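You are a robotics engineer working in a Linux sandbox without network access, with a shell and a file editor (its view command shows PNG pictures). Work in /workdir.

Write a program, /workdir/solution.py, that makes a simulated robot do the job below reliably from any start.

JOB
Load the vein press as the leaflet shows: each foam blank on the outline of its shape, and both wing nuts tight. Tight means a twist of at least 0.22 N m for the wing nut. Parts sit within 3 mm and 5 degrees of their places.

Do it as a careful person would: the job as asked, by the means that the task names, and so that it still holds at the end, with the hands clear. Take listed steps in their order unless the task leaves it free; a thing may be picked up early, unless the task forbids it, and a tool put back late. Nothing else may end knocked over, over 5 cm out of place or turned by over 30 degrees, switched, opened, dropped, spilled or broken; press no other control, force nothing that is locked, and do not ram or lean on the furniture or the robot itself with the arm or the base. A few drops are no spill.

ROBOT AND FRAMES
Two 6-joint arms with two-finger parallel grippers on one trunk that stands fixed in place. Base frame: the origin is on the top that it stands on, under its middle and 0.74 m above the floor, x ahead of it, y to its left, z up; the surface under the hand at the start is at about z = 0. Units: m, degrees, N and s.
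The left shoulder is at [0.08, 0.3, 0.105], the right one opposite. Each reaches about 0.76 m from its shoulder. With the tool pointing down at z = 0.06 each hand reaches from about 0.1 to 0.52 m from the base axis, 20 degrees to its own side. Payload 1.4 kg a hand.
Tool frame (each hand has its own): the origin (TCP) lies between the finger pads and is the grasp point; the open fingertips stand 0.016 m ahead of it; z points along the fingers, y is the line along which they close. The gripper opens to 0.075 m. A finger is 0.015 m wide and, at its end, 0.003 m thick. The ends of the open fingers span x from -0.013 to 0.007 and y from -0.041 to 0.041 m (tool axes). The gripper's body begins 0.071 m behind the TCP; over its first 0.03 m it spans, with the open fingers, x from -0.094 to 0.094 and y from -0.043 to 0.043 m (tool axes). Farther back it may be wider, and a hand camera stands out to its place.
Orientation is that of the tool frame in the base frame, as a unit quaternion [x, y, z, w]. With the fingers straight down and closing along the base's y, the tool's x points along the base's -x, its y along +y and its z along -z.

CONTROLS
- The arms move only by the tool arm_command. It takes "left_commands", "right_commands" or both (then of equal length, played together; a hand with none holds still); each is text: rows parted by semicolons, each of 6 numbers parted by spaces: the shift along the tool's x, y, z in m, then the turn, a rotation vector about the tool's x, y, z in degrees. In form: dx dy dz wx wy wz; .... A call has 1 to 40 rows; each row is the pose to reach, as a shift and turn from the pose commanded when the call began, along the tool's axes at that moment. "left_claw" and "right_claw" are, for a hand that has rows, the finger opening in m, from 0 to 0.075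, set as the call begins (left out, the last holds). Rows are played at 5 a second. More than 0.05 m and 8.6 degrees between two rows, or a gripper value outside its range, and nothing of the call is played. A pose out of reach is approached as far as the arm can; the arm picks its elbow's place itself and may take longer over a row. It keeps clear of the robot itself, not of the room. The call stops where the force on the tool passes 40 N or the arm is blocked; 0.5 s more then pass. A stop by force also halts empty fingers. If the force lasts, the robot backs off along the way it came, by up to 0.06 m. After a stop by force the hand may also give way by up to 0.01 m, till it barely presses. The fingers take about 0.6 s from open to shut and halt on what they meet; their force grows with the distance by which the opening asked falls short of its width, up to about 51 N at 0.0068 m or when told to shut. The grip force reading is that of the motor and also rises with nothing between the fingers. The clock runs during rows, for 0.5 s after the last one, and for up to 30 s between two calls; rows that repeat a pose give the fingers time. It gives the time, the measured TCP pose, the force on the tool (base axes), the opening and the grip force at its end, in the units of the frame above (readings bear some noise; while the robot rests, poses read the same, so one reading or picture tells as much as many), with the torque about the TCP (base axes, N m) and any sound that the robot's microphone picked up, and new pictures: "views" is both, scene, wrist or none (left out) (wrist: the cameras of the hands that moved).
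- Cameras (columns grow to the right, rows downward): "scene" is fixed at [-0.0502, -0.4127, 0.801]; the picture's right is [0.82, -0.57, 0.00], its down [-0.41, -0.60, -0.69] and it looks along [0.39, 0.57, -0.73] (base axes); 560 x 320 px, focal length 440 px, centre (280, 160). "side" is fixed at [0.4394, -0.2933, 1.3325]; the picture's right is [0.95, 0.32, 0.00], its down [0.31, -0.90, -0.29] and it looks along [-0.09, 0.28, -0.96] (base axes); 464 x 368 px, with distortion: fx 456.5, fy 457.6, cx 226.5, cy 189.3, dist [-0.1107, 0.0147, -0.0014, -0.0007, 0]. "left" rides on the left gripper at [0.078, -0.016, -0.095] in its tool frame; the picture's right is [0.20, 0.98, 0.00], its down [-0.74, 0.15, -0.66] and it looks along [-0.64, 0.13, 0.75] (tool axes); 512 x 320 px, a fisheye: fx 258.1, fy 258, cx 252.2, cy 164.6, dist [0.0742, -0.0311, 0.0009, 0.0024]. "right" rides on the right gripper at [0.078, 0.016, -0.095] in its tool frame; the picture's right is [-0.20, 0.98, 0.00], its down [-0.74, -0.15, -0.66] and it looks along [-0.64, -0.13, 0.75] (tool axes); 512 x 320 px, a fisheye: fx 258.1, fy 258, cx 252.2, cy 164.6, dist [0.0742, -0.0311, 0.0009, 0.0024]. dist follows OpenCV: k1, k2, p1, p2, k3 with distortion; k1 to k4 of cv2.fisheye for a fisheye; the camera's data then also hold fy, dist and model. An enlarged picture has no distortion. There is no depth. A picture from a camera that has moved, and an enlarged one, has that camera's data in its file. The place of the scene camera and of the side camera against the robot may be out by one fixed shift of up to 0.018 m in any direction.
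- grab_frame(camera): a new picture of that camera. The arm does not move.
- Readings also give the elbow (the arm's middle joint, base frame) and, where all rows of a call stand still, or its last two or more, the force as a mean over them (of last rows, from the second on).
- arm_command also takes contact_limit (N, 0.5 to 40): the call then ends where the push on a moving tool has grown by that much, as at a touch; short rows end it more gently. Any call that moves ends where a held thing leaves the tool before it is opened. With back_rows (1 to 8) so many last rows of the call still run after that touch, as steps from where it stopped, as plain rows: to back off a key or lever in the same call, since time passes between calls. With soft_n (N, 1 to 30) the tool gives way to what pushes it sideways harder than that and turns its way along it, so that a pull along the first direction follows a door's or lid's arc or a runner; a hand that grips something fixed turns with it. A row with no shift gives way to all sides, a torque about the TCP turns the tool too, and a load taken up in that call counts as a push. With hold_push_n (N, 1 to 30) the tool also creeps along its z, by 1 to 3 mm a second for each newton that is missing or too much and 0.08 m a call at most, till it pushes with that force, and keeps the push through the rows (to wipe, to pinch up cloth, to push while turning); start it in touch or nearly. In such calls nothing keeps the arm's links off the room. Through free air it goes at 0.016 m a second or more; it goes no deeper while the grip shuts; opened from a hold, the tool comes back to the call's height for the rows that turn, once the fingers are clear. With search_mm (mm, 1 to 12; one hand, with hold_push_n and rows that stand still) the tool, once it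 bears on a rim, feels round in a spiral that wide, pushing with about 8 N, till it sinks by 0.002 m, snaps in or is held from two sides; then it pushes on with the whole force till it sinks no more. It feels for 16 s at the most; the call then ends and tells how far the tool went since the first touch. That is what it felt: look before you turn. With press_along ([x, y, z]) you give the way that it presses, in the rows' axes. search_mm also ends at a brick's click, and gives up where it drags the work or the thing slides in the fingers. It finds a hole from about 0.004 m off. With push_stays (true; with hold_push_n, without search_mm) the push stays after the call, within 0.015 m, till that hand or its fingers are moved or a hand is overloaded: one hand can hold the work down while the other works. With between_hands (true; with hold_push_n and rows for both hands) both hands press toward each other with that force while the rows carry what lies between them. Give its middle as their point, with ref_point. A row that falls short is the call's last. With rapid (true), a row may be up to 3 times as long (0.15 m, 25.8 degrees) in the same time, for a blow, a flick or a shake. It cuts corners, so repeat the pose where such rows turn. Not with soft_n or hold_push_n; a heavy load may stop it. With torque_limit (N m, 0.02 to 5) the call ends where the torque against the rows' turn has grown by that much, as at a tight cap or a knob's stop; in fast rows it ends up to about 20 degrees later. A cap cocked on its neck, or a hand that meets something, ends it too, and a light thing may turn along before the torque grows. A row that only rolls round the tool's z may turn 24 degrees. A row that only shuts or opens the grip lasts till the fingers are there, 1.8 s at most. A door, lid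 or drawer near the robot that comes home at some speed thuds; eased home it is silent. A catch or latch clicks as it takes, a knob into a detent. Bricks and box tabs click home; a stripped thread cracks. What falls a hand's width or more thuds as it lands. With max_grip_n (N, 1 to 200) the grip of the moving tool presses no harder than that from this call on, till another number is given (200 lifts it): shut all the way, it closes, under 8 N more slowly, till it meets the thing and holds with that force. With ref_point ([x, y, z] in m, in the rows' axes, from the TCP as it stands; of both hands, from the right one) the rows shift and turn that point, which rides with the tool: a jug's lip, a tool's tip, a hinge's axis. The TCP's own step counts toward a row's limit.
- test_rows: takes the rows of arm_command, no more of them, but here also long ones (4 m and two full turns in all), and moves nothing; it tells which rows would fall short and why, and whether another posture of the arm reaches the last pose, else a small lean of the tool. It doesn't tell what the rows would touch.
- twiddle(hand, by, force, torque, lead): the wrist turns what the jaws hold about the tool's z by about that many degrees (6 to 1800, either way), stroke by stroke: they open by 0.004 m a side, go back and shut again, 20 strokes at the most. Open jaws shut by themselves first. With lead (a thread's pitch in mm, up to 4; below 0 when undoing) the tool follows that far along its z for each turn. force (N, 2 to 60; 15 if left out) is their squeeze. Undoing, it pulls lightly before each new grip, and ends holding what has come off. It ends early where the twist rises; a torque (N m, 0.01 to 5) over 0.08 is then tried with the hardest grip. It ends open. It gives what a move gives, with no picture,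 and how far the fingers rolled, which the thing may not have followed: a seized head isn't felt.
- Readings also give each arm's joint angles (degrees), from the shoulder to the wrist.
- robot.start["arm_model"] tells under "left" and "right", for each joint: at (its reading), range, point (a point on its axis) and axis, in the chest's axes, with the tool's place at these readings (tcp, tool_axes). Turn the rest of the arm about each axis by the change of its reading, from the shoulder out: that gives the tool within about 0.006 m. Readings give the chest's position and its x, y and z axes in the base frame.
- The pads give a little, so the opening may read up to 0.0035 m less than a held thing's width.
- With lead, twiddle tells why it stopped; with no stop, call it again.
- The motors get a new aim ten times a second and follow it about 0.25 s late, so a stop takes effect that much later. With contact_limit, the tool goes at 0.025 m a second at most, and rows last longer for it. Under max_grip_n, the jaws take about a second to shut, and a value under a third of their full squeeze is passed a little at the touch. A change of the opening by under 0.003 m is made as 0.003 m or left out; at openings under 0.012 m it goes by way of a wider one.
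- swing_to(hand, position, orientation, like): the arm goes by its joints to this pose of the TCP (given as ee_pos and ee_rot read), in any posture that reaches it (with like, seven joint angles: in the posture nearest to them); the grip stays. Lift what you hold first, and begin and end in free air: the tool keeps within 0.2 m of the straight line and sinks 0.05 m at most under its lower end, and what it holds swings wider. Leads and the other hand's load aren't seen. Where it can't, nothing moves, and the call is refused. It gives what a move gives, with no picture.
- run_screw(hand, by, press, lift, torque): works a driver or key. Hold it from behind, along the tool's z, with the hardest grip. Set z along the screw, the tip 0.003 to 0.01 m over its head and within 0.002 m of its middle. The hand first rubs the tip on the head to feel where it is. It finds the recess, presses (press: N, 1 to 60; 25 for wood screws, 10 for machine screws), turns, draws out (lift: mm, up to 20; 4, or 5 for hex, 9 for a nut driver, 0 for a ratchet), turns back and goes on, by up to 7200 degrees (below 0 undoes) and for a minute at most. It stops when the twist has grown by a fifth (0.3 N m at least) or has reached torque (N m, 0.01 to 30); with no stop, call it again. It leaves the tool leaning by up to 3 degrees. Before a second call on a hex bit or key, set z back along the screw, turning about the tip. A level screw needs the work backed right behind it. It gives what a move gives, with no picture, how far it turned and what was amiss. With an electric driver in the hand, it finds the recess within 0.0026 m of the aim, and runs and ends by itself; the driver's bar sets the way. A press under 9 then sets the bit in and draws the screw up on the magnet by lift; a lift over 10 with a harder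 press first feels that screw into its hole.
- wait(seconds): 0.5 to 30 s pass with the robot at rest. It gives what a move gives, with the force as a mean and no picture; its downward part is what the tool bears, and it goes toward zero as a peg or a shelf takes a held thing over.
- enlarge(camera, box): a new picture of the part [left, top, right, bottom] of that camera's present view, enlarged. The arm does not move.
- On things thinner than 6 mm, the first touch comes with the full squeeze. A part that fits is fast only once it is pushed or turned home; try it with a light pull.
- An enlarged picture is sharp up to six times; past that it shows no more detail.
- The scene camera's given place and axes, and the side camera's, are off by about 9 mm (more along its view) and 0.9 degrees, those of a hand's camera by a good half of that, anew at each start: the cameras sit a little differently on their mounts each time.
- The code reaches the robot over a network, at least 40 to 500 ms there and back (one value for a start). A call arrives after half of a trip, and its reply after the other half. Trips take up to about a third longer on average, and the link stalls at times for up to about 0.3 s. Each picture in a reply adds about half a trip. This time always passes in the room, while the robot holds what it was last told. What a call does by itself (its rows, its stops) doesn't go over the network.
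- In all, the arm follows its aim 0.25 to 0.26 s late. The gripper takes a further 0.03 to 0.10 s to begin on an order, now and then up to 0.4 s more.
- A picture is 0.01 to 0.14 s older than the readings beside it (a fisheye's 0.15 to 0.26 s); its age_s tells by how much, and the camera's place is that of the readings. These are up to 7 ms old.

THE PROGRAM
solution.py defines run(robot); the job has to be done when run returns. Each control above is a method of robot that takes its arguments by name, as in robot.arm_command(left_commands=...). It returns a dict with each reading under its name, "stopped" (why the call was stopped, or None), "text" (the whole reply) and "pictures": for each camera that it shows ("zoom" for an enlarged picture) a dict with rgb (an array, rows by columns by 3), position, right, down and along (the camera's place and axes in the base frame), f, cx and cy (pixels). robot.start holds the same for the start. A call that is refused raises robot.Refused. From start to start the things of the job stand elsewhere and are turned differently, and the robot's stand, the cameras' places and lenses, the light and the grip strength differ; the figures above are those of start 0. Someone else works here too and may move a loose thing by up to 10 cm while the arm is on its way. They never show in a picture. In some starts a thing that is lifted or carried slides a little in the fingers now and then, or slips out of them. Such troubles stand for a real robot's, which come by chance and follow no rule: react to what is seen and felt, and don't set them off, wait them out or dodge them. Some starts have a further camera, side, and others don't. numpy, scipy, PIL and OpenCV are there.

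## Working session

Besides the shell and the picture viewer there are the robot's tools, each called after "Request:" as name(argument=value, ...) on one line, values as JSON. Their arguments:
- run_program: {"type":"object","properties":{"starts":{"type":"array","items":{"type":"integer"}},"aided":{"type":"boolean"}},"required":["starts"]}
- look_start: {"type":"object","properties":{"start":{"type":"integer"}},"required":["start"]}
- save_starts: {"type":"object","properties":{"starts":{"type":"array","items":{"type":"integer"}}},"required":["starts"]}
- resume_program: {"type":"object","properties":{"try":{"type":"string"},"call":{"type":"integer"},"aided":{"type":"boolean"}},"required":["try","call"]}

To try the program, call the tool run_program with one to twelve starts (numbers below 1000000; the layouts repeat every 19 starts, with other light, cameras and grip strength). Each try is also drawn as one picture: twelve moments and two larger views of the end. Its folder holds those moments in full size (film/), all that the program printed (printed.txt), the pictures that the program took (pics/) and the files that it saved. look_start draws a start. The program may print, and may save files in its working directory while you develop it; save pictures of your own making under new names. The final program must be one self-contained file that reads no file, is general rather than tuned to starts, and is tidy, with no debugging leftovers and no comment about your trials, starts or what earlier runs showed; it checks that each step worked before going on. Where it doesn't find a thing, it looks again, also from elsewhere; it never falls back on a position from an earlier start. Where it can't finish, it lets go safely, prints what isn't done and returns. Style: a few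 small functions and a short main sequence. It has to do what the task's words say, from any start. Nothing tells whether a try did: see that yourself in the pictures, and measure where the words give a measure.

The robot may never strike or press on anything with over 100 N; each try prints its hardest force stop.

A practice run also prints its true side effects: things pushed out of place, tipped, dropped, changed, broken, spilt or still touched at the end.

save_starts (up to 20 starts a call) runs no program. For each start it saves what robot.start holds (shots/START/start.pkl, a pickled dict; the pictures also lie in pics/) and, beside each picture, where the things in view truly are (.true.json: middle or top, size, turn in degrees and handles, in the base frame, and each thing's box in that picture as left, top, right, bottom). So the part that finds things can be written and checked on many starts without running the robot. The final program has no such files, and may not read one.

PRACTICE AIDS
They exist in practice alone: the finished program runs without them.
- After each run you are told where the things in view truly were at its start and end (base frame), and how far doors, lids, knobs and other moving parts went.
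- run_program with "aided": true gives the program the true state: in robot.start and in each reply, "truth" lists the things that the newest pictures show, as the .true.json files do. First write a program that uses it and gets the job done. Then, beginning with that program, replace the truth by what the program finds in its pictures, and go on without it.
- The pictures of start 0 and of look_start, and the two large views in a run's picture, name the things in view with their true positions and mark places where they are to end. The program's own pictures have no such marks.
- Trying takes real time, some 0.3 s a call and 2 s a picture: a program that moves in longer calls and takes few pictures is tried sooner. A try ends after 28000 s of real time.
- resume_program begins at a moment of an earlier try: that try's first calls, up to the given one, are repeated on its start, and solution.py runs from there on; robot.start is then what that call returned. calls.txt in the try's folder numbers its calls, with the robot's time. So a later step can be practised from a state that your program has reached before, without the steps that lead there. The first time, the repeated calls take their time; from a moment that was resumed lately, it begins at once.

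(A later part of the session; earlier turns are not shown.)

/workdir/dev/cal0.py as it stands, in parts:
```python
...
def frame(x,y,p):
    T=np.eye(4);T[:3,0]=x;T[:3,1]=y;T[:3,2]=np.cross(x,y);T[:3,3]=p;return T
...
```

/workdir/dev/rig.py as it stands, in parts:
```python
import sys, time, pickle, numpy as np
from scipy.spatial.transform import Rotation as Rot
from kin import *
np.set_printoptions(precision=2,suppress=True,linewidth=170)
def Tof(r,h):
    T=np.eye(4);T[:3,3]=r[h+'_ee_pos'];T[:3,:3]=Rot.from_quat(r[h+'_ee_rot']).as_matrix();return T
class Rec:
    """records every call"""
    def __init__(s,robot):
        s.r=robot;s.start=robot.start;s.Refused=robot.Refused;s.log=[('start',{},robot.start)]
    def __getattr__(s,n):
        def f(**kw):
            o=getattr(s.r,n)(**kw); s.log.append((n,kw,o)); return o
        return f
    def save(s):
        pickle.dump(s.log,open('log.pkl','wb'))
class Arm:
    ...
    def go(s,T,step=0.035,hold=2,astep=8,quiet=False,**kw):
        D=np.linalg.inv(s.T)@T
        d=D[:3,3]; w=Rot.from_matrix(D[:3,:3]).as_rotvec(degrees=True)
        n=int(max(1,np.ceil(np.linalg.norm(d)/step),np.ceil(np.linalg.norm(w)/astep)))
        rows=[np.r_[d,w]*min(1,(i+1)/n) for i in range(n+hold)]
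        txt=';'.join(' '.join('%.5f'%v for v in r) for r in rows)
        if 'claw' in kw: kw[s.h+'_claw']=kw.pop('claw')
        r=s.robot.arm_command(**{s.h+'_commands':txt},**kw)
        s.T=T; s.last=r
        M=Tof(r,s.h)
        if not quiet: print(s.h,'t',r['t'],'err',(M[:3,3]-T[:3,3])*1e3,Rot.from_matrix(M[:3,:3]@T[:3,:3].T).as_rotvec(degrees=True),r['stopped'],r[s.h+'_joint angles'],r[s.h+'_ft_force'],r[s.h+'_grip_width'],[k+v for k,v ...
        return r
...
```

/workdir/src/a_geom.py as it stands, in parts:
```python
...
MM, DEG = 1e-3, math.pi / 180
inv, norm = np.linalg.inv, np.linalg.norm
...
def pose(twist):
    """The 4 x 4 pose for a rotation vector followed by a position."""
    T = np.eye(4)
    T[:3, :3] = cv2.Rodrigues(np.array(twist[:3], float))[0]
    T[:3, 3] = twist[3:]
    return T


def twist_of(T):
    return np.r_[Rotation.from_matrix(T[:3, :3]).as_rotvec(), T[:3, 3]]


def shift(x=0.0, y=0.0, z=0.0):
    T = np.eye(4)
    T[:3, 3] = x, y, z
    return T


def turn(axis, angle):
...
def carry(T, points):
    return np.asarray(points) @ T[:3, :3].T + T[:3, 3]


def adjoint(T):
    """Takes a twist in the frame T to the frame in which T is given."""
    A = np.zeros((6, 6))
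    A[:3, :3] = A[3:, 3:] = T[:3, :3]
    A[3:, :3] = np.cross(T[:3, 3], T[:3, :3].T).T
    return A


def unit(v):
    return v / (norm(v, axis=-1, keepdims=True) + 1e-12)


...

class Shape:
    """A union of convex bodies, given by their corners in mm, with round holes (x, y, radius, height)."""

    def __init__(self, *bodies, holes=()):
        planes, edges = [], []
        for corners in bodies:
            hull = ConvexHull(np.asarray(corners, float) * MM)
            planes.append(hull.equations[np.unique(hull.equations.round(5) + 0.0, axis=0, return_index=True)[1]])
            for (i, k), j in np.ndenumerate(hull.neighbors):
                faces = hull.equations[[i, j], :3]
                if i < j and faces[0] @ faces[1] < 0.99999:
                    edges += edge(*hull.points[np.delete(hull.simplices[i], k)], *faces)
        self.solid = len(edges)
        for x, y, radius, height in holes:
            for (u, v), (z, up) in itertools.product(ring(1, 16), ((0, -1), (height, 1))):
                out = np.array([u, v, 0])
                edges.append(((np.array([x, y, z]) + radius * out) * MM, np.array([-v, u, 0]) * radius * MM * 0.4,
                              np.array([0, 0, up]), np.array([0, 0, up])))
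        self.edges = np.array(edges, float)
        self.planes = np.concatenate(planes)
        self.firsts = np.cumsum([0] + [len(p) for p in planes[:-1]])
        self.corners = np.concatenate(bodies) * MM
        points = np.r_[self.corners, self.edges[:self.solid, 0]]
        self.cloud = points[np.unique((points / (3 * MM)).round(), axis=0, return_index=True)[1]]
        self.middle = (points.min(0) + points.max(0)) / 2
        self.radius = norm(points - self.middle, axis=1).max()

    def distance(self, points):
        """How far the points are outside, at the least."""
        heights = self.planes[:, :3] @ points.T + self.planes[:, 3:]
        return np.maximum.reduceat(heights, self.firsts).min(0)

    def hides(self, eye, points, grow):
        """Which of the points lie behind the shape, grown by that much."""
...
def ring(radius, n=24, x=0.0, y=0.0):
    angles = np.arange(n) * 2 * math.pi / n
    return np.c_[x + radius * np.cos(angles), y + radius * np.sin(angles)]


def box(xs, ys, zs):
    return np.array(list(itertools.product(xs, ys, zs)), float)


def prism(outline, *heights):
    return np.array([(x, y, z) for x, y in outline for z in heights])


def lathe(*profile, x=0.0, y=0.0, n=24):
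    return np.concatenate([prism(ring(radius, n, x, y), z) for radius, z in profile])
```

View /tmp/v.png

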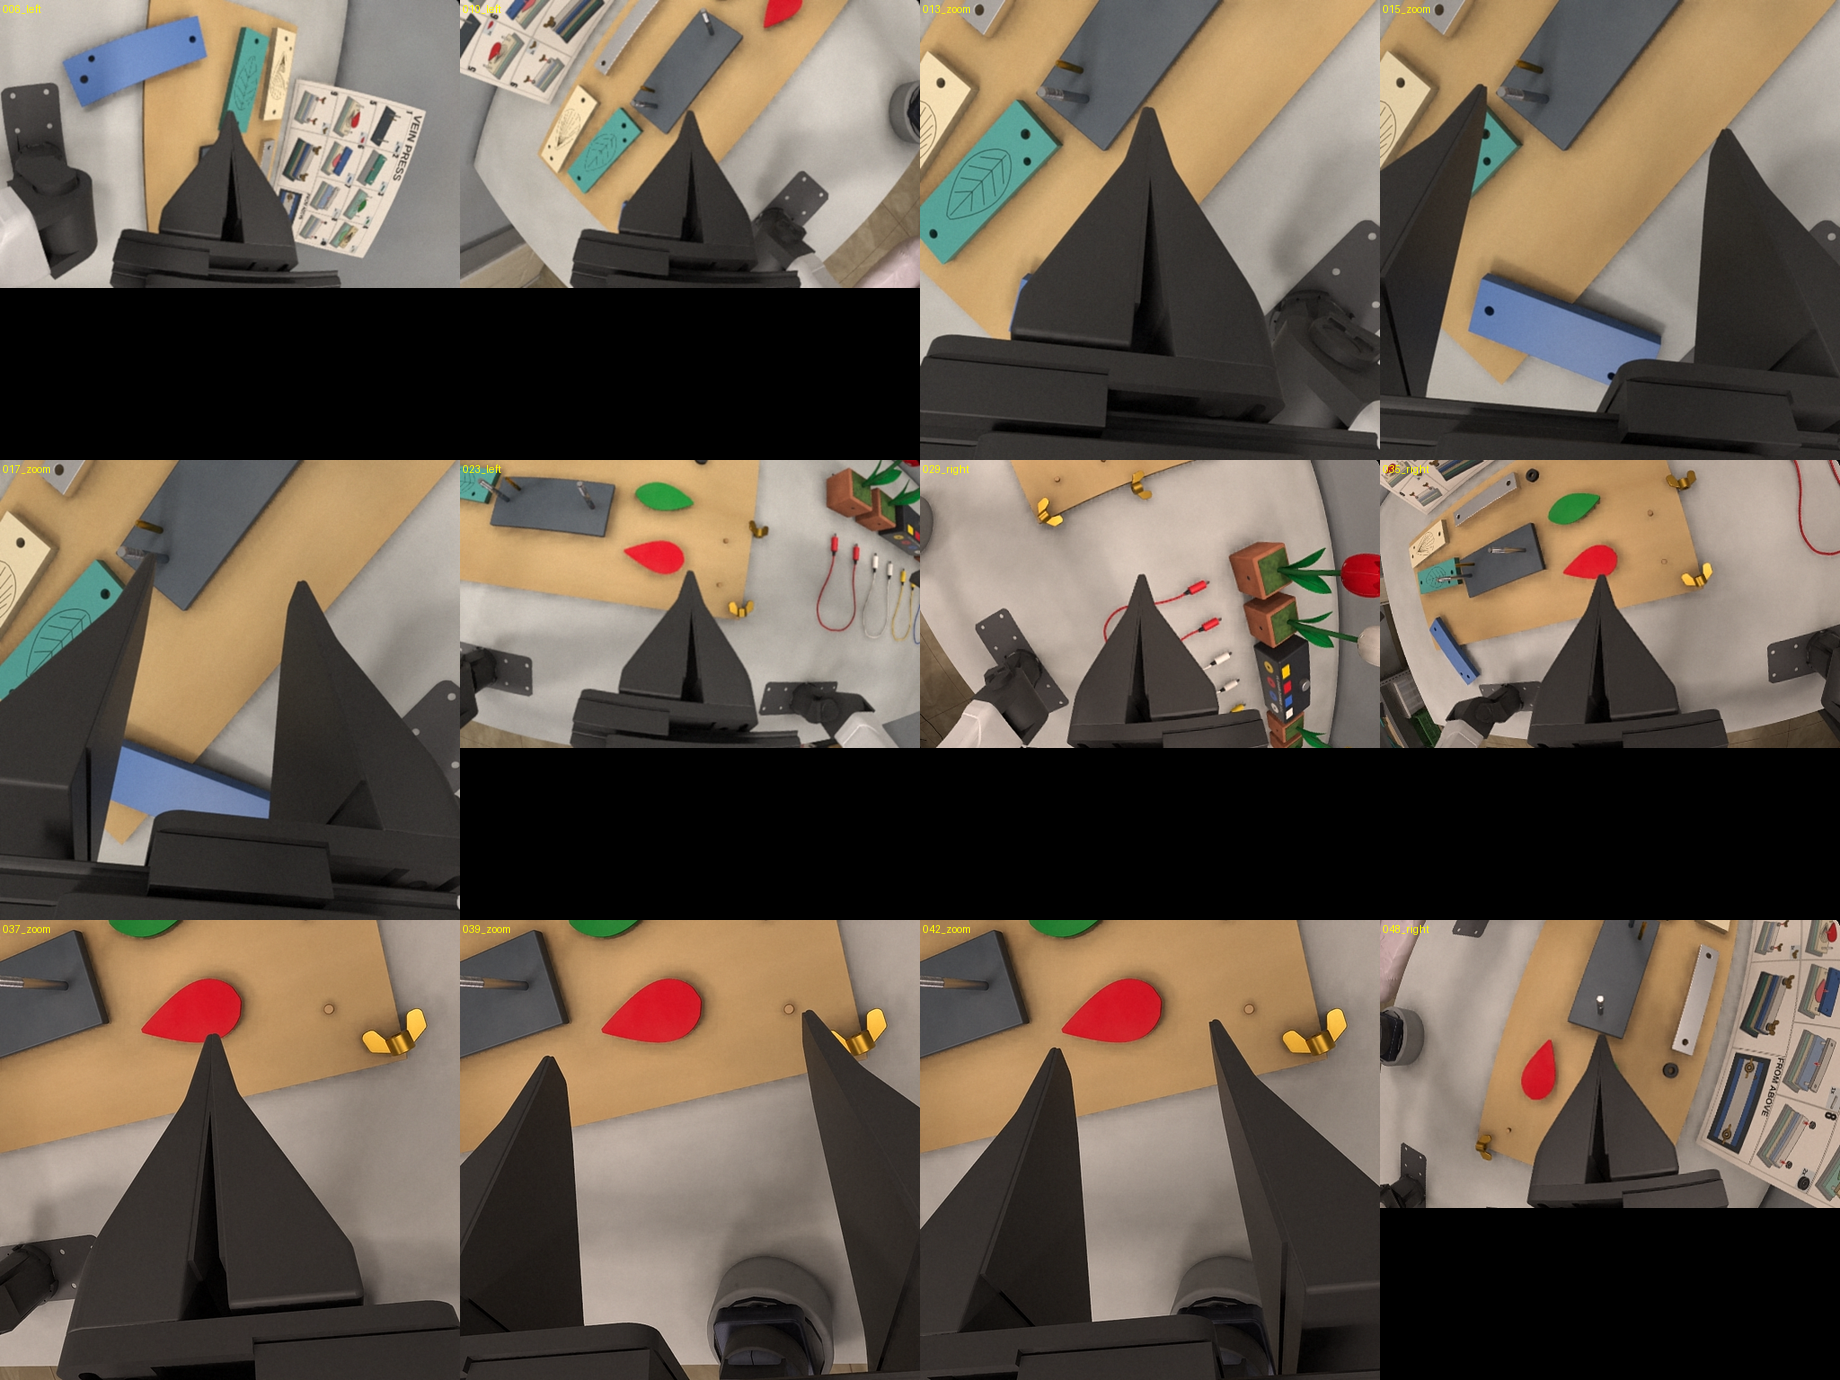

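```bash
cd /workdir/dev && cat > col1.py <<'E'
import pickle,glob,numpy as np,cv2,collections
import matplotlib; matplotlib.use('Agg')
E
cat > col1.py <<'E'
import pickle,glob,numpy as np,cv2,collections
np.set_printoptions(precision=2,suppress=True,linewidth=170)
S=collections.defaultdict(list)
def board(rgb):
    l=np.log(rgb.reshape(-1,3)[::7]+4.); u=l[:,0]-l[:,1]; v=l[:,1]-l[:,2]
    m=(u>.03)&(u<.32)&(v>.25)&(v<.7)&(l[:,1]>4.2)
    return np.median(l[m],0),m.mean()
for f in sorted(glob.glob('../runs/010_*/log.pkl')):
    log=pickle.load(open(f,'rb')); o=[]
    for n,kw,r in log:
        if n=='grab_frame':
            rgb=r['pictures'][kw['camera']]['rgb']; b,fr=board(rgb); o.append('%s %.0f %.2f %.2f'%(kw['camera'][0],np.exp(b[1]),b[0]-b[1],b[1]-b[2]))
            tr=r['truth']
            if isinstance(tr,dict): tr=tr.get(kw['camera'],tr)
            if isinstance(tr,dict): tr=tr['things']
            for t in tr:
                if 'box' not in t: continue
                x0,y0,x1,y1=t['box']; x,y=(x0+x1)//2,(y0+y1)//2
                if min(x0,y0)<3 or x1>508 or y1>230: continue
                l=np.log(np.median(rgb[y-2:y+3,x-2:x+3].reshape(-1,3),0)+4.)-b
                S[t['name']].append([l[0]-l[1],l[1]-l[2],l.mean()])
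    print(f[8:20],' | '.join(o))
print(tr[0])
for k,v in S.items(): print('%-18s'%k,len(v),np.percentile(v,[10,50,90],axis=0).T.tolist().__repr__()[:0],*np.percentile(v,[8,50,92],axis=0).T)
E
python3 col1.py
```

```text
010_start0/l l 143 0.16 0.34 | l 185 0.15 0.32 | l 171 0.16 0.32 | r 168 0.19 0.35 | r 165 0.19 0.35 | r 151 0.19 0.35
010_start12/ l 162 0.18 0.36 | l 155 0.18 0.35 | l 159 0.18 0.35 | r 111 0.19 0.35 | r 159 0.20 0.37 | r 152 0.20 0.37
010_start13/ l 142 0.14 0.27 | l 127 0.15 0.27 | l 139 0.14 0.27 | r 152 0.14 0.26 | r 146 0.13 0.27 | r 149 0.13 0.27
010_start18/ l 128 0.20 0.36 | l 139 0.18 0.34 | l 159 0.18 0.34 | r 188 0.13 0.29 | r 168 0.13 0.30 | r 161 0.13 0.30
010_start21/ l 170 0.21 0.38 | l 169 0.20 0.38 | l 173 0.21 0.37 | r 151 0.25 0.40 | r 149 0.25 0.40 | r 138 0.25 0.39
010_start24/ l 177 0.18 0.35 | l 171 0.17 0.35 | l 172 0.17 0.36 | r 150 0.20 0.37 | r 148 0.20 0.36 | r 142 0.20 0.37
010_start29/ l 170 0.20 0.34 | l 188 0.20 0.33 | l 171 0.20 0.34 | r 184 0.20 0.33 | r 178 0.20 0.33 | r 161 0.20 0.34
010_start3/l l 158 0.15 0.34 | l 184 0.14 0.32 | l 183 0.14 0.32 | r 151 0.12 0.33 | r 162 0.12 0.33 | r 152 0.12 0.32
010_start7/l l 151 0.19 0.34 | l 153 0.18 0.33 | l 157 0.18 0.33 | r 161 0.18 0.35 | r 171 0.18 0.35 | r 160 0.18 0.35
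010_start9/l l 148 0.16 0.40 | l 148 0.16 0.39 | l 149 0.16 0.40 | r 137 0.21 0.42 | r 145 0.21 0.41 | r 139 0.22 0.41
{'name': 'press base', 'centre': [0.33, 0.1, 0.056], 'size': [0.19, 0.08, 0.094], 'yaw': -90.0, 'tilt': 0, 'foot_top_z': [0.009, 0.103]}
```

```bash
cd /workdir/src && python3 - <<'E'
s=open('a_geom.py').read()
old=s[s.index("        self.solid = len(edges)"):s.index("    def distance(self, points):")]
new='''        self.planes = np.concatenate(planes)
        self.firsts = np.cumsum([0] + [len(p) for p in planes[:-1]])
        self.corners = np.concatenate(bodies) * MM
        edges = np.array(edges)
        points = np.r_[self.corners, edges[:, 0]]
        self.cloud = points[np.unique((points / (3 * MM)).round(), axis=0, return_index=True)[1]]
        self.middle = (points.min(0) + points.max(0)) / 2
        self.radius = norm(points - self.middle, axis=1).max()
        aside = (edges[:, 2] - edges[:, 3]) * 0.3 * MM
        bare = np.minimum(self.distance(edges[:, 0] + aside), self.distance(edges[:, 0] - aside)) > -1e-6
        self.edges = np.concatenate([edges[bare]] + [rim(*hole) for hole in holes])

'''
s=s.replace(old,new)
s=s.replace('''class Shape:''','''def rim(x, y, radius, height):
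    """The same for both mouths of a round hole."""
    return [(np.array([x + radius * u, y + radius * v, z]) * MM, np.array([-v, u, 0]) * radius * 0.4 * MM,
             (0, 0, up), (0, 0, up)) for u, v in ring(1, 16) for z, up in ((0, -1), (height, 1))]


class Shape:''')
open('a_geom.py','w').write(s)
E
cat > b_parts.py <<'E'


# ---------------------------------------------------------------- the parts, in mm, each standing on its z = 0

def mirrored(half):
    return list(half) + [(x, -y) for x, y in half]


def slab(length, width, height):
    return box((-length / 2, length / 2), (-width / 2, width / 2), (0, height))


def finger(side, grow=0.0):
    """A finger in the tool's axes, its pad at y = 0. Sections: z, from x, to x, inner y, outer y."""
    cuts = [box((x0 - grow, x1 + grow), (side * (y0 - grow), side * (y1 + grow)), (z,)) for z, x0, x1, y0, y1 in FINGER]
    return Shape(*[np.r_[a, b] for a, b in zip(cuts, cuts[1:])])


FINGER = [(16.5, -6, 5, 0, 2.5), (5, -17, 5, 0, 5), (-8, -32, 5, 0.5, 10), (-40, -75, 5, 2, 22)]
POSTS, KEY = (-70, 70), (-54, 18)
POST_HOLES = [(x, 0, 4.6, 14) for x in POSTS]
WING = [(7, 2.5), (20, 10), (21.5, 20), (20, 23), (17, 24), (13.5, 23), (11.5, 20.5), (7, 10)]
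LEAF_OUTLINE = mirrored([(44, 2), (30, 10), (15, 17), (0, 21), (-10, 22), (-20, 20.5), (-30, 16.5), (-40, 9), (-44, 2)])
PETAL_OUTLINE = mirrored([(-44, 2), (-20, 14), (0, 22), (12, 24), (25, 22), (35, 17), (41, 10), (44, 2)])

BOARD = Shape(slab(640, 300, 9))
BASE = Shape(slab(190, 80, 12), lathe((3, 10), (3, 54), (1, 57), x=KEY[0], y=KEY[1], n=16),
             *[lathe((4, 10), (4, 93), (3, 94), x=x, n=16) for x in POSTS])
MOULD = Shape(slab(170, 56, 14), holes=POST_HOLES + [(*KEY, 3.6, 14)])
BAR = Shape(slab(170, 32, 14), holes=POST_HOLES)
LEAF = Shape(prism(LEAF_OUTLINE, 0, 3))
PETAL = Shape(prism(PETAL_OUTLINE, 0, 3))
WASHER = Shape(lathe((11, 0), (11, 9)), holes=[(0, 0, 4.6, 9)])
NUT = Shape(lathe((8.5, 0), (8.5, 14)), *[[(s * x, y, z) for x, z in WING for y in (-2, 2)] for s in (1, -1)])
E
cat > c_see.py <<'E'


# ---------------------------------------------------------------- pictures

class Picture:
    """A hand camera's picture, fisheye or enlarged; points are given in the camera's own axes."""

    def __init__(self, data, tan=None):
        self.rgb = np.asarray(data["rgb"], np.float32)
        self.size = np.array(self.rgb.shape[1::-1])
        self.f = np.array([data["f"], data.get("fy", data["f"])])
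        self.centre = np.array([data["cx"], data["cy"]]) - 0.5
        self.bend = np.r_[data["dist"][3::-1], 1.0] if data.get("model") == "fisheye" else None
        self.tan = self.board_colour(tan)

    def board_colour(self, known):
        """The board's colour, by which all others are judged."""
        logs = np.log(self.rgb.reshape(-1, 3)[::7] + 4)
        red, yellow = logs[:, 0] - logs[:, 1], logs[:, 1] - logs[:, 2]
        tan = (red > 0.03) & (red < 0.35) & (yellow > 0.2) & (yellow < 0.6) & (logs[:, 1] > 4.2)
        if tan.mean() > 0.08:
            return np.median(logs[tan], 0)
        return np.log([190, 160, 112]) if known is None else known

    def project(self, points):
        if self.bend is None:
            return points[:, :2] / np.maximum(points[:, 2:], 1e-4) * self.f + self.centre
        angle = np.arctan2(norm(points[:, :2], axis=1), points[:, 2])
        radius = angle * np.polyval(self.bend, np.minimum(angle ** 2, 2))
        return unit(points[:, :2]) * radius[:, None] * self.f + self.centre

    def rays(self, pixels):
        flat = (pixels - self.centre) / self.f
        if self.bend is None:
            return np.c_[flat, np.ones(len(flat))]
        radius = angle = norm(flat, axis=1)
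        for _ in range(4):
            angle = radius / np.polyval(self.bend, angle ** 2)
        return np.c_[unit(flat) * np.sin(angle)[:, None], np.cos(angle)]

    def shows(self, points, border=3):
        pixels = self.project(points)
        return (points[:, 2] > 0.02) & (pixels > border).all(1) & (pixels < self.size - 1 - border).all(1)

    def at(self, pixels):
        return cv2.remap(self.rgb, pixels.astype(np.float32), None, cv2.INTER_LINEAR, borderMode=cv2.BORDER_REPLICATE)

    def likeness(self, rgb, colour):
        if colour is None:
            return np.full(rgb.shape[:-1], 0.5)
        return colour(np.log(rgb + 4) - self.tan)


def visible_edges(picture, shape, T, others):
    """The shape's edge points that the camera sees, and which of them lie on its outline."""
    eye = inv(T)[:3, 3]
    edges = shape.edges
    front = np.einsum("nkj,nj->nk", edges[:, 2:], eye - edges[:, 0]) > 0
    bend = np.einsum("nj,nj->n", edges[:, 2], edges[:, 3])
    outline = front[:, 0] != front[:, 1]
    keep = outline | front.all(1) & ((bend < 0.8) | (bend == 1))
    keep[keep] = picture.shows(carry(T, edges[keep, 0]))
    keep[keep] = ~shape.hides(eye, edges[keep, 0], -0.1 * MM)
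    for other, place, grow in others:
        into = inv(place) @ T
        points = edges[keep, 0] + unit(eye - edges[keep, 0]) * 2 * MM
        keep[keep] = ~other.hides(carry(into, eye), carry(into, points), grow)
    return edges[keep], outline[keep]


def edge_slopes(picture, edges, T):
    """For edge points: pixels, outward normals, lengths in pixels, and how a twist of the thing moves them outward."""
    points = carry(T, edges[:, 0])
    pixels = picture.project(points)
    flow = np.stack([picture.project(points + step) - pixels for step in T[:3, :3].T * 1e-5], 2) / 1e-5
    along = np.einsum("nij,nj->ni", flow, edges[:, 1])
    normals = unit(along[:, ::-1] * [1, -1])
    slopes = np.einsum("ni,nij->nj", normals, flow)
    side = np.where(np.einsum("nj,nkj->n", slopes, edges[:, 2:]) < 0, -1, 1)[:, None]
    return pixels, normals * side, norm(along, axis=1), np.c_[np.cross(edges[:, 0], slopes), slopes] * side


def seek_edges(picture, pixels, normals, outline, colour, reach):
    """How far along its normal each edge shows in the picture, and how well it suits the colour."""
    step = max(0.75, reach / 8)
    offsets = np.arange(-11, 12) * step
    grid = pixels[:, None] + normals[:, None] * offsets[:, None]
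    across = normals[:, None, ::-1] * [1, -1]
    rgb = (picture.at(grid) + picture.at(grid + across) + picture.at(grid - across)) / 3
    contrast = norm(rgb[:, 2:] - rgb[:, :-2], axis=2)
    like = picture.likeness(rgb, colour)
    inner, outer = np.maximum(like[:, :-6], like[:, 1:-5]), like[:, 6:]
    suits = np.where(outline[:, None], inner * (1 - 0.8 * outer), np.maximum(inner, outer))
    before, here, after = contrast[:, 1:-3], contrast[:, 2:-2], contrast[:, 3:-1]
    merit = ((here >= before) & (here > after) & (here > 9)) * np.sqrt(here) * (0.15 + suits)
    merit = merit * np.exp(-(offsets[3:-3] / reach) ** 2)
    best = np.arange(len(pixels)), merit.argmax(1)
    peak = 0.5 * (before - after)[best] / np.minimum((before - 2 * here + after)[best], -1e-6)
    return offsets[3:-3][best[1]] + peak * step, np.where(merit[best] > 0, 0.15 + suits[best], 0)


def fit_shape(picture, shape, colour, T, spread, others=()):
    """Moves the shape from the pose T, with that covariance, onto the picture's edges.

    Gives the pose, the picture's information about a further twist (matrix and vector),
    and the share of the outline that was found; None if too little is in view.
    """
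    start, stiffness, reach = T, inv(spread), None
    for turn_ in range(12):
        if turn_ % 3 == 0:
            edges, outline = visible_edges(picture, shape, T, others)
        if outline.sum() < 8:
            return None
        pixels, normals, lengths, slopes = edge_slopes(picture, edges, T)
        scale = np.median(norm(slopes[:, 3:], axis=1))
        if reach is None:
            reach = min(2.5 * np.sqrt(np.einsum("ni,ij,nj->n", slopes, spread, slopes).max()),
                        min(0.02, 0.6 * shape.radius) * scale)
        noise = math.hypot(0.35, 0.12 * MM * scale)
        reach = max(reach, 5 * noise)
        gaps, suits = seek_edges(picture, pixels, normals, outline, colour, reach)
        share = lengths / lengths.sum() * min(lengths.sum() / 8, 25) * np.where(outline, 1, 0.5)
        away, twist = twist_of(inv(start) @ T), np.zeros(6)
        for width in (reach, reach / 2, max(reach / 4, 1.5 * noise)):
            weights = share * np.minimum(2 * suits, 1) / (1 + ((gaps - slopes @ twist) / width) ** 2) ** 2 / noise ** 2
            matrix, vector = slopes.T * weights @ slopes, slopes.T @ (weights * gaps)
            twist = np.linalg.solve(matrix + stiffness, vector - stiffness @ away)
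        T = T @ pose(twist)
        if reach == 5 * noise and np.abs(slopes @ twist).max() < 0.5 * noise:
            break
        reach *= 0.65
    found = (np.abs(gaps - slopes @ twist) < 2.5 * noise) * np.minimum(2.5 * suits, 1)
    return T, matrix, vector - matrix @ twist, np.average(found[outline], weights=lengths[outline])
E
cat > d_belief.py <<'E'


# ---------------------------------------------------------------- what is known, and how well

class Belief:
    """A Kalman filter over the poses of the things and the errors of the arms and their cameras."""

    SIZE = 160

    def __init__(self):
        self.spread = np.zeros((self.SIZE, self.SIZE))
        self.members, self.used = [], 0

    def enrol(self, member, count):
        self.members.append(member)
        self.used += count
        return slice(self.used - count, self.used)

    def forget(self, slot, spread):
        self.spread[slot, :] = self.spread[:, slot] = 0
        self.spread[slot, slot] = spread

    def between(self, frame, thing):
        """The thing's pose in the frame, and how the unknowns twist it."""
        T = thing.T
        return inv(frame.T) @ T, adjoint(inv(T)) @ (thing.jacobian() - frame.jacobian())

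    def absorb(self, camera, thing, seen, matrix, vector):
        moved = np.zeros(self.SIZE)
        for _ in range(3):
            T, J = self.between(camera, thing)
            gain = self.spread @ J.T @ inv(np.eye(6) + matrix @ J @ self.spread @ J.T)
            step = gain @ (vector - matrix @ (twist_of(inv(seen) @ T) - J @ moved)) - moved
            for member in self.members:
                member.correct(step[member.slot])
            moved += step
        self.spread -= gain @ matrix @ J @ self.spread
        self.spread = (self.spread + self.spread.T) / 2


class Thing:
    """Something with a pose of its own, in the room or in the frame of a parent that carries it."""

    def __init__(self, belief, name, shape=None, colour=None):
        self.belief, self.name, self.shape, self.colour = belief, name, shape, colour
        self.slot = belief.enrol(self, 6)
        self.parent = self.local = None

    @property
    def T(self):
        return self.local if self.parent is None else self.parent.T @ self.local

    def put(self, T, degrees, mm, parent=None):
        """Takes the thing to be at T, give or take so much about and along the room's axes."""
        self.parent, self.local = parent, T if parent is None else inv(parent.T) @ T
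        self.belief.forget(self.slot, self.doubt(degrees, mm))

    def doubt(self, degrees, mm):
        axes = np.kron(np.eye(2), self.T[:3, :3])
        return axes.T * np.r_[np.broadcast_to(degrees, 3) * DEG, np.broadcast_to(mm, 3) * MM] ** 2 @ axes

    def loosen(self, degrees, mm):
        self.belief.spread[self.slot, self.slot] += self.doubt(degrees, mm)

    def jacobian(self):
        J = np.zeros((6, Belief.SIZE)) if self.parent is None else self.parent.jacobian()
        J[:, self.slot] = adjoint(self.T)
        return J

    def correct(self, step):
        if self.local is not None and step.any():
            self.local = self.local @ pose(step)
E
cat > e_chain.py <<'E'


# ---------------------------------------------------------------- the arms

class Chain:
    """The joints of one arm: a turn, three parallel bends, a side bend and a roll."""

    def __init__(self, start, hand):
        model, joints = start["arm_model"][hand], [0, 1, 3, 4, 5, 6]
        lift = np.array([0, 0, start["chest position"][2]])
        at, self.range = np.radians(model["at"])[joints], np.radians(model["range"])[joints]
        points, axes = np.array(model["point"])[joints] + lift, np.array(model["axis"])[joints]
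        wrist = points[4] + axes[4] * (axes[4] @ (points[5] - points[4]))
        self.side = 1 if hand == "left" else -1
        self.foot = np.r_[points[0, :2], points[1, 2]]
        self.links = norm(np.diff([self.foot, *points[1:4], wrist], axis=0), axis=1)
        self.crook = math.acos((points[3, 2] - points[2, 2]) / self.links[2]) - at[1] - at[2]
        self.hand = shift(*np.array(model["tool_axes"]) @ (model["tcp"] + lift - wrist))

    def frames(self, q):
        """The frames of the six joints, and the tool's."""
        steps = (shift(*self.foot) @ turn("z", -self.side * q[0]),
                 shift(x=self.links[0]) @ turn("y", q[1]),
                 shift(z=self.links[1]) @ turn("y", q[2] + self.crook),
                 shift(z=self.links[2]) @ turn("y", q[3] - self.crook),
                 shift(z=self.links[3]) @ turn("x", self.side * (math.pi / 2 - q[4])),
                 turn("z", -self.side * q[5]), self.hand)
        return list(itertools.accumulate(steps, np.matmul))

    def tool(self, q):
        return self.frames(q)[-1]

    def twists(self, q):
        """How each joint moves the tool: turn and shift at the base's origin."""
        frames = np.array(self.frames(q)[:6])
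        axes = frames[range(6), :3, [2, 1, 1, 1, 0, 2]] * np.array([-self.side, 1, 1, 1, -self.side, -self.side])[:, None]
        return np.c_[axes, np.cross(frames[:, :3, 3], axes)].T

    def solve(self, T):
        """The joint angles for a tool pose, or None if it is too far."""
        x, y, z = T[:3, 3] - T[:3, :3] @ self.hand[:3, 3] - self.foot
        heading = math.atan2(y, x)
        R = turn("z", -heading) @ T
        pitch = (math.atan2(R[0, 2], R[2, 2]) + 1) % (2 * math.pi) - 1
        offset, upper, fore, wrist = self.links
        out, up = math.hypot(x, y) - offset - wrist * math.sin(pitch), z - wrist * math.cos(pitch)
        cosine = (out ** 2 + up ** 2 - upper ** 2 - fore ** 2) / (2 * upper * fore)
        if abs(cosine) > 1:
            return None
        elbow = math.acos(cosine)
        shoulder = math.atan2(out, up) - math.atan2(fore * math.sin(elbow), upper + fore * cosine)
        R = turn("y", -pitch) @ R
        return np.array([-self.side * heading, shoulder, elbow - self.crook, pitch - shoulder - elbow + self.crook,
                         math.pi / 2 - self.side * math.atan2(-R[1, 2], R[2, 2]),
                         -self.side * math.atan2(-R[0, 1], R[0, 0])])

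    def leeway(self, q):
        return min((q - self.range[:, 0]).min(), (self.range[:, 1] - q).min())
E
cat > ../dev/lib.py <<'E'
import glob,pickle
for _f in sorted(glob.glob('/workdir/src/[a-z]_*.py')): exec(compile(open(_f).read(),_f,'exec'))
np.set_printoptions(precision=2,suppress=True,linewidth=170)
from PIL import Image
def overlay(pic,items,scale=2,gamma=1):
    im=cv2.resize((255*(pic.rgb/255)**gamma).astype(np.uint8),None,fx=scale,fy=scale,interpolation=cv2.INTER_CUBIC)
    for shape,T,others in items:
        e,o=visible_edges(pic,shape,T,others)
        if len(e):
            for (x,y),k in zip((pic.project(carry(T,e[:,0]))+.5)*scale-.5,o): cv2.circle(im,(int(x*8),int(y*8)),7,(0,255,255) if k else (255,0,255),-1,cv2.LINE_AA,3)
    return im
def sheet(ims,cols,out='/tmp/v.png'):
    w=max(i.shape[1] for i in ims);h=max(i.shape[0] for i in ims); W=Image.new('RGB',(w*min(cols,len(ims)),h*((len(ims)+cols-1)//cols)))
    for k,i in enumerate(ims): W.paste(Image.fromarray(i),(w*(k%cols),h*(k//cols)))
    W.save(out)
def Tread(r,h):
    T=np.eye(4);T[:3,3]=r[h+'_ee_pos'];T[:3,:3]=Rotation.from_quat(r[h+'_ee_rot']).as_matrix();return T
def Tcam(p):
    T=np.eye(4);T[:3,3]=p['position'];T[:3,:3]=Rotation.from_matrix(np.array([p['right'],p['down'],p['along']]).T).as_matrix();return T
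E
cd ../dev && cat > fing.py <<'E'
from lib import *
import lib
from scipy.optimize import least_squares
dark=lambda l:1/(1+np.exp((l.mean(-1)+.75)/.1))
D=[]
for f in sorted(glob.glob('../runs/010_*/log.pkl')):
    log=pickle.load(open(f,'rb')); st=log[0][2]
    C=Chain(st,'left'); assert np.abs(C.tool(C.solve(Tread(st,'left')))-Tread(st,'left')).max()<1e-9
    for h in ('left','right'):
        M=inv(Tread(st,h))@Tcam(st['pictures'][h]); V=[]
        for n,kw,r in log:
            if h+'_grip_width' in r: w=r[h+'_grip_width']
            if n=='enlarge' and kw['camera']==h: V.append((Picture(r['pictures']['zoom']),w))
        D.append([f,h,M,V,np.zeros(6)])
print([w for _,w in D[0][3]],D[0][2],D[1][2],twist_of(D[0][2]),twist_of(D[2][2]))
def secs(p): return [(p[0],p[1],p[2],0,p[3])]+[(z,p[4+3*k],p[2]+p[20]*(16-z),max(0,p[19]*(p[21]-z)),p[5+3*k]) for k,z in enumerate(ZS)]
ZS=[12,3,-8,-22,-36]
p=np.array([16.5,-5,5,2.5, -9,3,0, -18,5,0, -31,10,0, -50,16,0, -70,22,0, .04,0,8.]); p0=p.copy()
def bodies(p,w):
    out=[]
    for s in (1,-1):
        c=[np.array([(x1,y0,z),(x1,y1,z),(x0,y0,z),(x0,min(y1,y0+2.5),z)])*[1,s,1]+[0,s*w*500,0] for z,x0,x1,y0,y1 in secs(p)]
        out+=[np.r_[a,b] for a,b in zip(c,c[1:])]
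    return out
def sdist(pic,T,B,uv):
    best=np.full(len(uv),1e9)
    for b in B:
        q=pic.project(carry(T,b*MM)); q=q[cv2.convexHull(q.astype(np.float32),returnPoints=False)[:,0]]
        d=np.roll(q,-1,0)-q; n=unit(d[:,::-1]*[1,-1]); best=np.minimum(best,(uv@n.T-(n*q).sum(1)).max(1))
    return best
for it in range(5):
    SH={round(w,3):Shape(*bodies(p,w)) for _,w in D[0][3]}; PTS=[]
    for d in D:
        f,h,M,V,x=d; pts=[]
        for k,(pic,w) in enumerate(V):
            sh=SH[min(SH,key=lambda a:abs(a-w))]
            if it==0 and k==0:
                T=inv(M)
                for _ in range(2): T=fit_shape(pic,sh,dark,T,np.diag([.02]*3+[.006]*3)**2)[0]
                d[4]=x=twist_of(inv(M)@inv(T))
            T=inv(M@pose(x)); e,o=visible_edges(pic,sh,T,()); m=o&(e[:,0,2]>-.033); e,o=e[m],o[m]
            px,n,l,s=edge_slopes(pic,e,T); g,su=seek_edges(pic,px,n,o,dark,[25,12,5,3,3][it]); m=su>.6
            pts.append((px+n*g[:,None])[m])
        PTS.append(pts)
    def res1(d,pts,x,p): 
        return np.concatenate([sdist(pic,inv(d[2]@pose(x)),bodies(p,w),uv) for (pic,w),uv in zip(d[3],pts)])
    for _ in range(3):
        n=len(p)+6*len(D); A=np.zeros((n,n)); b=np.zeros(n); RS=[]
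        for i,(d,pts) in enumerate(zip(D,PTS)):
            r=res1(d,pts,d[4],p); z=np.r_[p,d[4]]; J=np.stack([(res1(d,pts,(z+e)[-6:],(z+e)[:-6])-r)/e.sum() for e in np.diag([1e-3]*len(p)+[1e-6]*6)],1)
            w=1/(1+(r/[6,3,1.5,1,.7][it])**2)**2/.5**2*.1; ix=np.r_[:len(p),len(p)+6*i+np.arange(6)]
            A[np.ix_(ix,ix)]+=J.T*w@J; b[ix]-=J.T@(w*r); RS.append(r)
            pr=1/np.array([.01]*3+[.003,.003,.006])**2; A[ix[-6:],ix[-6:]]+=pr; b[ix[-6:]]-=pr*d[4]
        pr=np.full(len(p),1/8.**2); pr[19:21]=1/.05**2; A[range(len(p)),range(len(p))]+=pr; b[:len(p)]-=pr*(p-p0)
        s=np.linalg.solve(A,b); p+=s[:len(p)]
        for i,d in enumerate(D): d[4]=d[4]+s[len(p)+6*i:][:6]
    print(it,np.median(np.abs(np.concatenate(RS))),np.round(secs(p),1).tolist())
print(np.sqrt(np.diag(inv(A)))[:22])
X=np.array([d[4] for d in D])*([1/DEG]*3+[1e3]*3); print(X,X.mean(0),X.std(0))
pickle.dump((p,secs(p),[(d[0],d[1],d[4]) for d in D]),open('/tmp/fing.pkl','wb'))
sheet([overlay(pic,[(Shape(*bodies(p,w)),inv(d[2]@pose(d[4])),())],1,.6) for d in (D[0],D[9]) for pic,w in d[3]],3)
E
time python3 fing.py
```

```text
[0.0, 0.0746, 0.0445] [[ 0.2  -0.74 -0.64  0.08]
 [ 0.98  0.15  0.13 -0.02]
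 [-0.   -0.66  0.75 -0.09]
 [ 0.    0.    0.    1.  ]] [[-0.2  -0.74 -0.64  0.08]
 [ 0.98 -0.15 -0.13  0.02]
 [-0.   -0.65  0.76 -0.09]
 [ 0.    0.    0.    1.  ]] [-0.6  -0.49  1.3   0.08 -0.02 -0.09] [-0.6  -0.49  1.3   0.08 -0.02 -0.09]
0 1.2565214724415767 [[21.3, -10.3, 2.6, 0.0, 1.3], [12.0, -19.0, 2.8, 0.0, 3.8], [3.0, -25.7, 3.3, 0.0, 4.8], [-8.0, -34.7, 3.9, 0.4, 6.9], [-22.0, -47.7, 4.6, 1.4, 12.3], [-36.0, -63.2, 5.4, 2.3, 17.7]]
1 0.43874136745597525 [[20.9, -7.5, 4.8, 0.0, 1.7], [12.0, -15.9, 5.0, 0.0, 3.4], [3.0, -23.1, 5.4, 0.1, 4.7], [-8.0, -32.8, 5.8, 0.7, 6.5], [-22.0, -45.3, 6.4, 1.5, 11.9], [-36.0, -58.0, 6.9, 2.4, 17.4]]
2 0.37347189430337835 [[21.3, -7.1, 5.2, 0.0, 1.4], [12.0, -15.8, 5.3, 0.0, 3.3], [3.0, -22.9, 5.6, 0.1, 4.7], [-8.0, -32.5, 6.0, 0.7, 6.4], [-22.0, -45.0, 6.5, 1.5, 11.8], [-36.0, -57.6, 7.0, 2.3, 17.4]]
3 0.3174059052982301 [[21.5, -7.0, 5.3, 0.0, 1.3], [12.0, -15.8, 5.4, 0.0, 3.2], [3.0, -23.2, 5.7, 0.1, 4.6], [-8.0, -32.8, 6.1, 0.7, 6.3], [-22.0, -45.3, 6.5, 1.6, 11.8], [-36.0, -57.9, 7.0, 2.4, 17.5]]
4 0.27260263114129657 [[21.3, -6.9, 5.5, 0.0, 1.3], [12.0, -15.6, 5.6, 0.0, 3.2], [3.0, -23.2, 5.9, 0.2, 4.7], [-8.0, -32.9, 6.2, 0.8, 6.3], [-22.0, -45.4, 6.5, 1.6, 11.8], [-36.0, -58.0, 6.9, 2.4, 17.5]]
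[0.27 0.88 0.84 0.11 0.9  0.07 8.   0.92 0.05 8.   0.89 0.08 8.   0.9  0.11 8.   0.97 0.12 8.   0.   0.   1.11]
[[ 0.07 -0.38 -0.06  0.84  0.61  4.69]
 [ 0.42  0.97  0.03 -0.79 -7.34 11.7 ]
 [ 0.2  -0.82 -0.13 -1.28 -1.73  2.07]
 [ 0.32  0.5   0.32 -3.16 -3.92  8.47]
 [ 0.02 -0.96  0.    2.37  0.98  1.45]
 [ 0.03  0.09  0.25 -4.96  1.79 11.9 ]
 [ 0.37 -0.78  0.21 -3.01 -2.6  -4.74]
 [ 0.43  1.05 -0.11  1.02 -1.86  2.49]
 [-0.02 -1.01 -0.23  0.15  1.8   5.11]
 [ 0.    0.8  -0.12 -0.26 -1.07 13.18]
 [ 0.31 -0.85  0.04  2.77 -1.69 11.43]
 [ 0.37  0.78  0.24 -0.01  0.91  6.15]
 [ 0.02 -0.79 -0.17  0.61  0.31 10.9 ]
 [ 0.55  1.03 -0.32  1.16 -5.63  1.38]
 [-0.04 -0.46 -0.05  2.71  0.34  8.53]
 [-0.05  0.88 -0.02 -0.71  0.49  5.92]
 [ 0.17 -0.78 -0.19 -3.07 -0.92  4.38]
 [ 0.83  1.36 -0.34  2.09 -2.7   8.55]
 [ 0.2  -0.44  0.01 -1.32 -4.88 17.58]
 [ 0.19  0.58 -0.07  2.65  0.64 -3.51]] [ 0.22  0.04 -0.03 -0.11 -1.32  6.38] [0.23 0.81 0.18 2.16 2.49 5.49]
real	0m16.756s
user	0m16.847s
sys	0m0.181s
```

View /tmp/v.png

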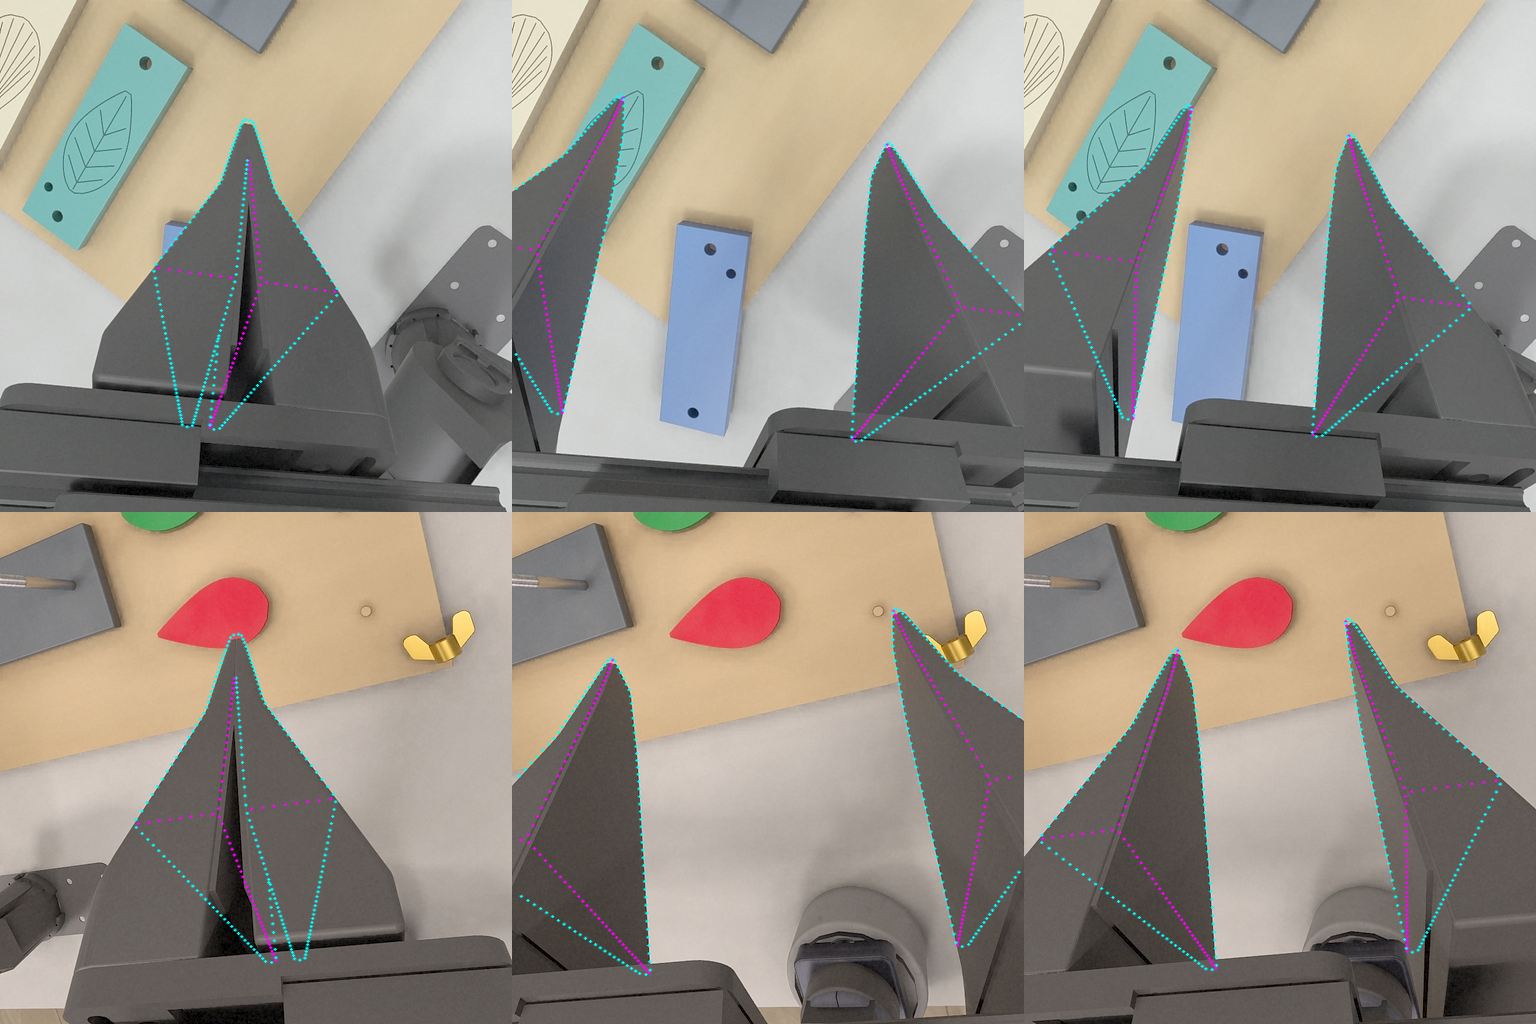

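```bash
cd /workdir/dev && python3 - <<'E'
s=open('fing.py').read()
a=s.index('def secs(p)'); b=s.index('def sdist')
s=s[:a]+'''import sys
MODE=sys.argv[1]
if MODE=='open':
    for d in D: d[3]=d[3][1:]
# sections: z, x0, x1, yi at x1, yi at x0, yo at x1, yo at x0
p=np.array([[16.5,-5.5,5,0,0,1.5,1.5],[13.5,-9.5,5.2,0,0,2.6,2.6],[-12,-32,6,.8,.8,6.3,6.3],[-40,-57,7,2.4,2.4,17.5,17.5]]).ravel(); p0=p.copy()
PR=np.array([[8,8,8,.02,.02,2,2],[8,8,8,.02,.3,2,2],[8,8,8,1,1,3,3],[.01,8,8,2,2,8,8]]).ravel()
def secs(p): return p.reshape(-1,7)
def bodies(p,w):
    out=[]
    for s in (1,-1):
        c=[np.array([(x1,a,z),(x1,c,z),(x0,b,z),(x0,d,z)])*[1,s,1]+[0,s*w*500,0] for z,x0,x1,a,b,c,d in secs(p)]
        out+=[np.r_[a,b] for a,b in zip(c,c[1:])]
    return out
'''+s[b:]
s=s.replace("pr=np.full(len(p),1/8.**2); pr[19:21]=1/.05**2;","pr=1/PR**2;").replace("[:22])","[:len(p)].reshape(-1,7))").replace("print(X,X.mean(0),X.std(0))","print(X[::2].mean(0),X[1::2].mean(0),X[::2].std(0),X[1::2].std(0),X[:2],X[-2:])")
s=s.replace("    print(it,","    if it==4: print(it,").replace("[.01]*3+[.003,.003,.006]","[.006]*3+[.0025,.0025,.006]").replace("print([w for","0 and print([w for").replace("(e[:,0,2]>-.033)","(e[:,0,2]>-.037)")
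open('fing.py','w').write(s)
E
python3 fing.py open; python3 fing.py all
```

```text
4 0.08142809496565917 [[15.1, -3.7, 7.3, -0.0, -0.0, 2.8, 1.5], [1.7, -15.9, 7.3, 0.0, -0.0, 5.2, 2.6], [-12.1, -28.3, 7.4, 0.3, 0.8, 7.6, 6.3], [-40.0, -53.8, 7.5, -2.2, 2.6, 19.2, 17.5]]
[[0.99 0.91 0.89 0.02 0.02 0.07 2.  ]
 [1.27 1.14 0.89 0.02 0.06 0.17 2.  ]
 [1.01 0.95 0.88 0.57 0.07 0.09 3.  ]
 [0.01 1.68 0.89 0.32 0.13 0.45 8.  ]]
[-0.08 -0.07 -0.05 -0.95  0.42 -0.53] [ 0.12  0.14 -0.    0.72 -0.67 -0.07] [0.15 0.18 0.14 2.29 2.02 5.93] [0.28 0.21 0.19 2.53 3.09 5.03] [[-0.23  0.14 -0.03  0.15  1.74 -2.  ]
 [ 0.11  0.26  0.07  0.29 -6.51  5.12]] [[ -0.13   0.26   0.01  -2.33  -3.97  11.05]
 [  0.13  -0.1   -0.09   3.84   2.07 -10.27]]
4 0.5415726070499147 [[14.9, -2.7, 6.8, -0.0, -0.0, 1.5, 1.6], [12.2, -3.7, 8.5, -0.0, 0.0, 1.9, -1.0], [-13.8, -26.9, 8.6, 0.9, -0.3, 6.4, -0.7], [-40.0, -52.0, 9.1, 2.4, 2.0, 17.1, 17.5]]
[[1.   2.25 0.89 0.02 0.02 0.24 0.27]
 [1.02 0.94 0.89 0.02 0.3  0.05 0.08]
 [1.   0.97 0.88 0.99 0.1  0.05 0.26]
 [0.01 1.71 0.87 2.   0.15 0.41 8.  ]]
[-0.04 -0.23  0.01 -0.28  0.62  0.41] [ 0.11  0.31 -0.03  0.07 -0.53  0.83] [0.11 0.17 0.11 2.18 1.97 5.84] [0.19 0.25 0.19 2.38 2.95 4.93] [[-0.2   0.02 -0.01  0.66  1.87 -1.09]
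 [ 0.24  0.45  0.   -0.41 -5.95  5.93]] [[ 0.02  0.07  0.04 -1.6  -3.47 11.75]
 [ 0.06  0.08 -0.11  3.07  2.02 -9.13]]
```

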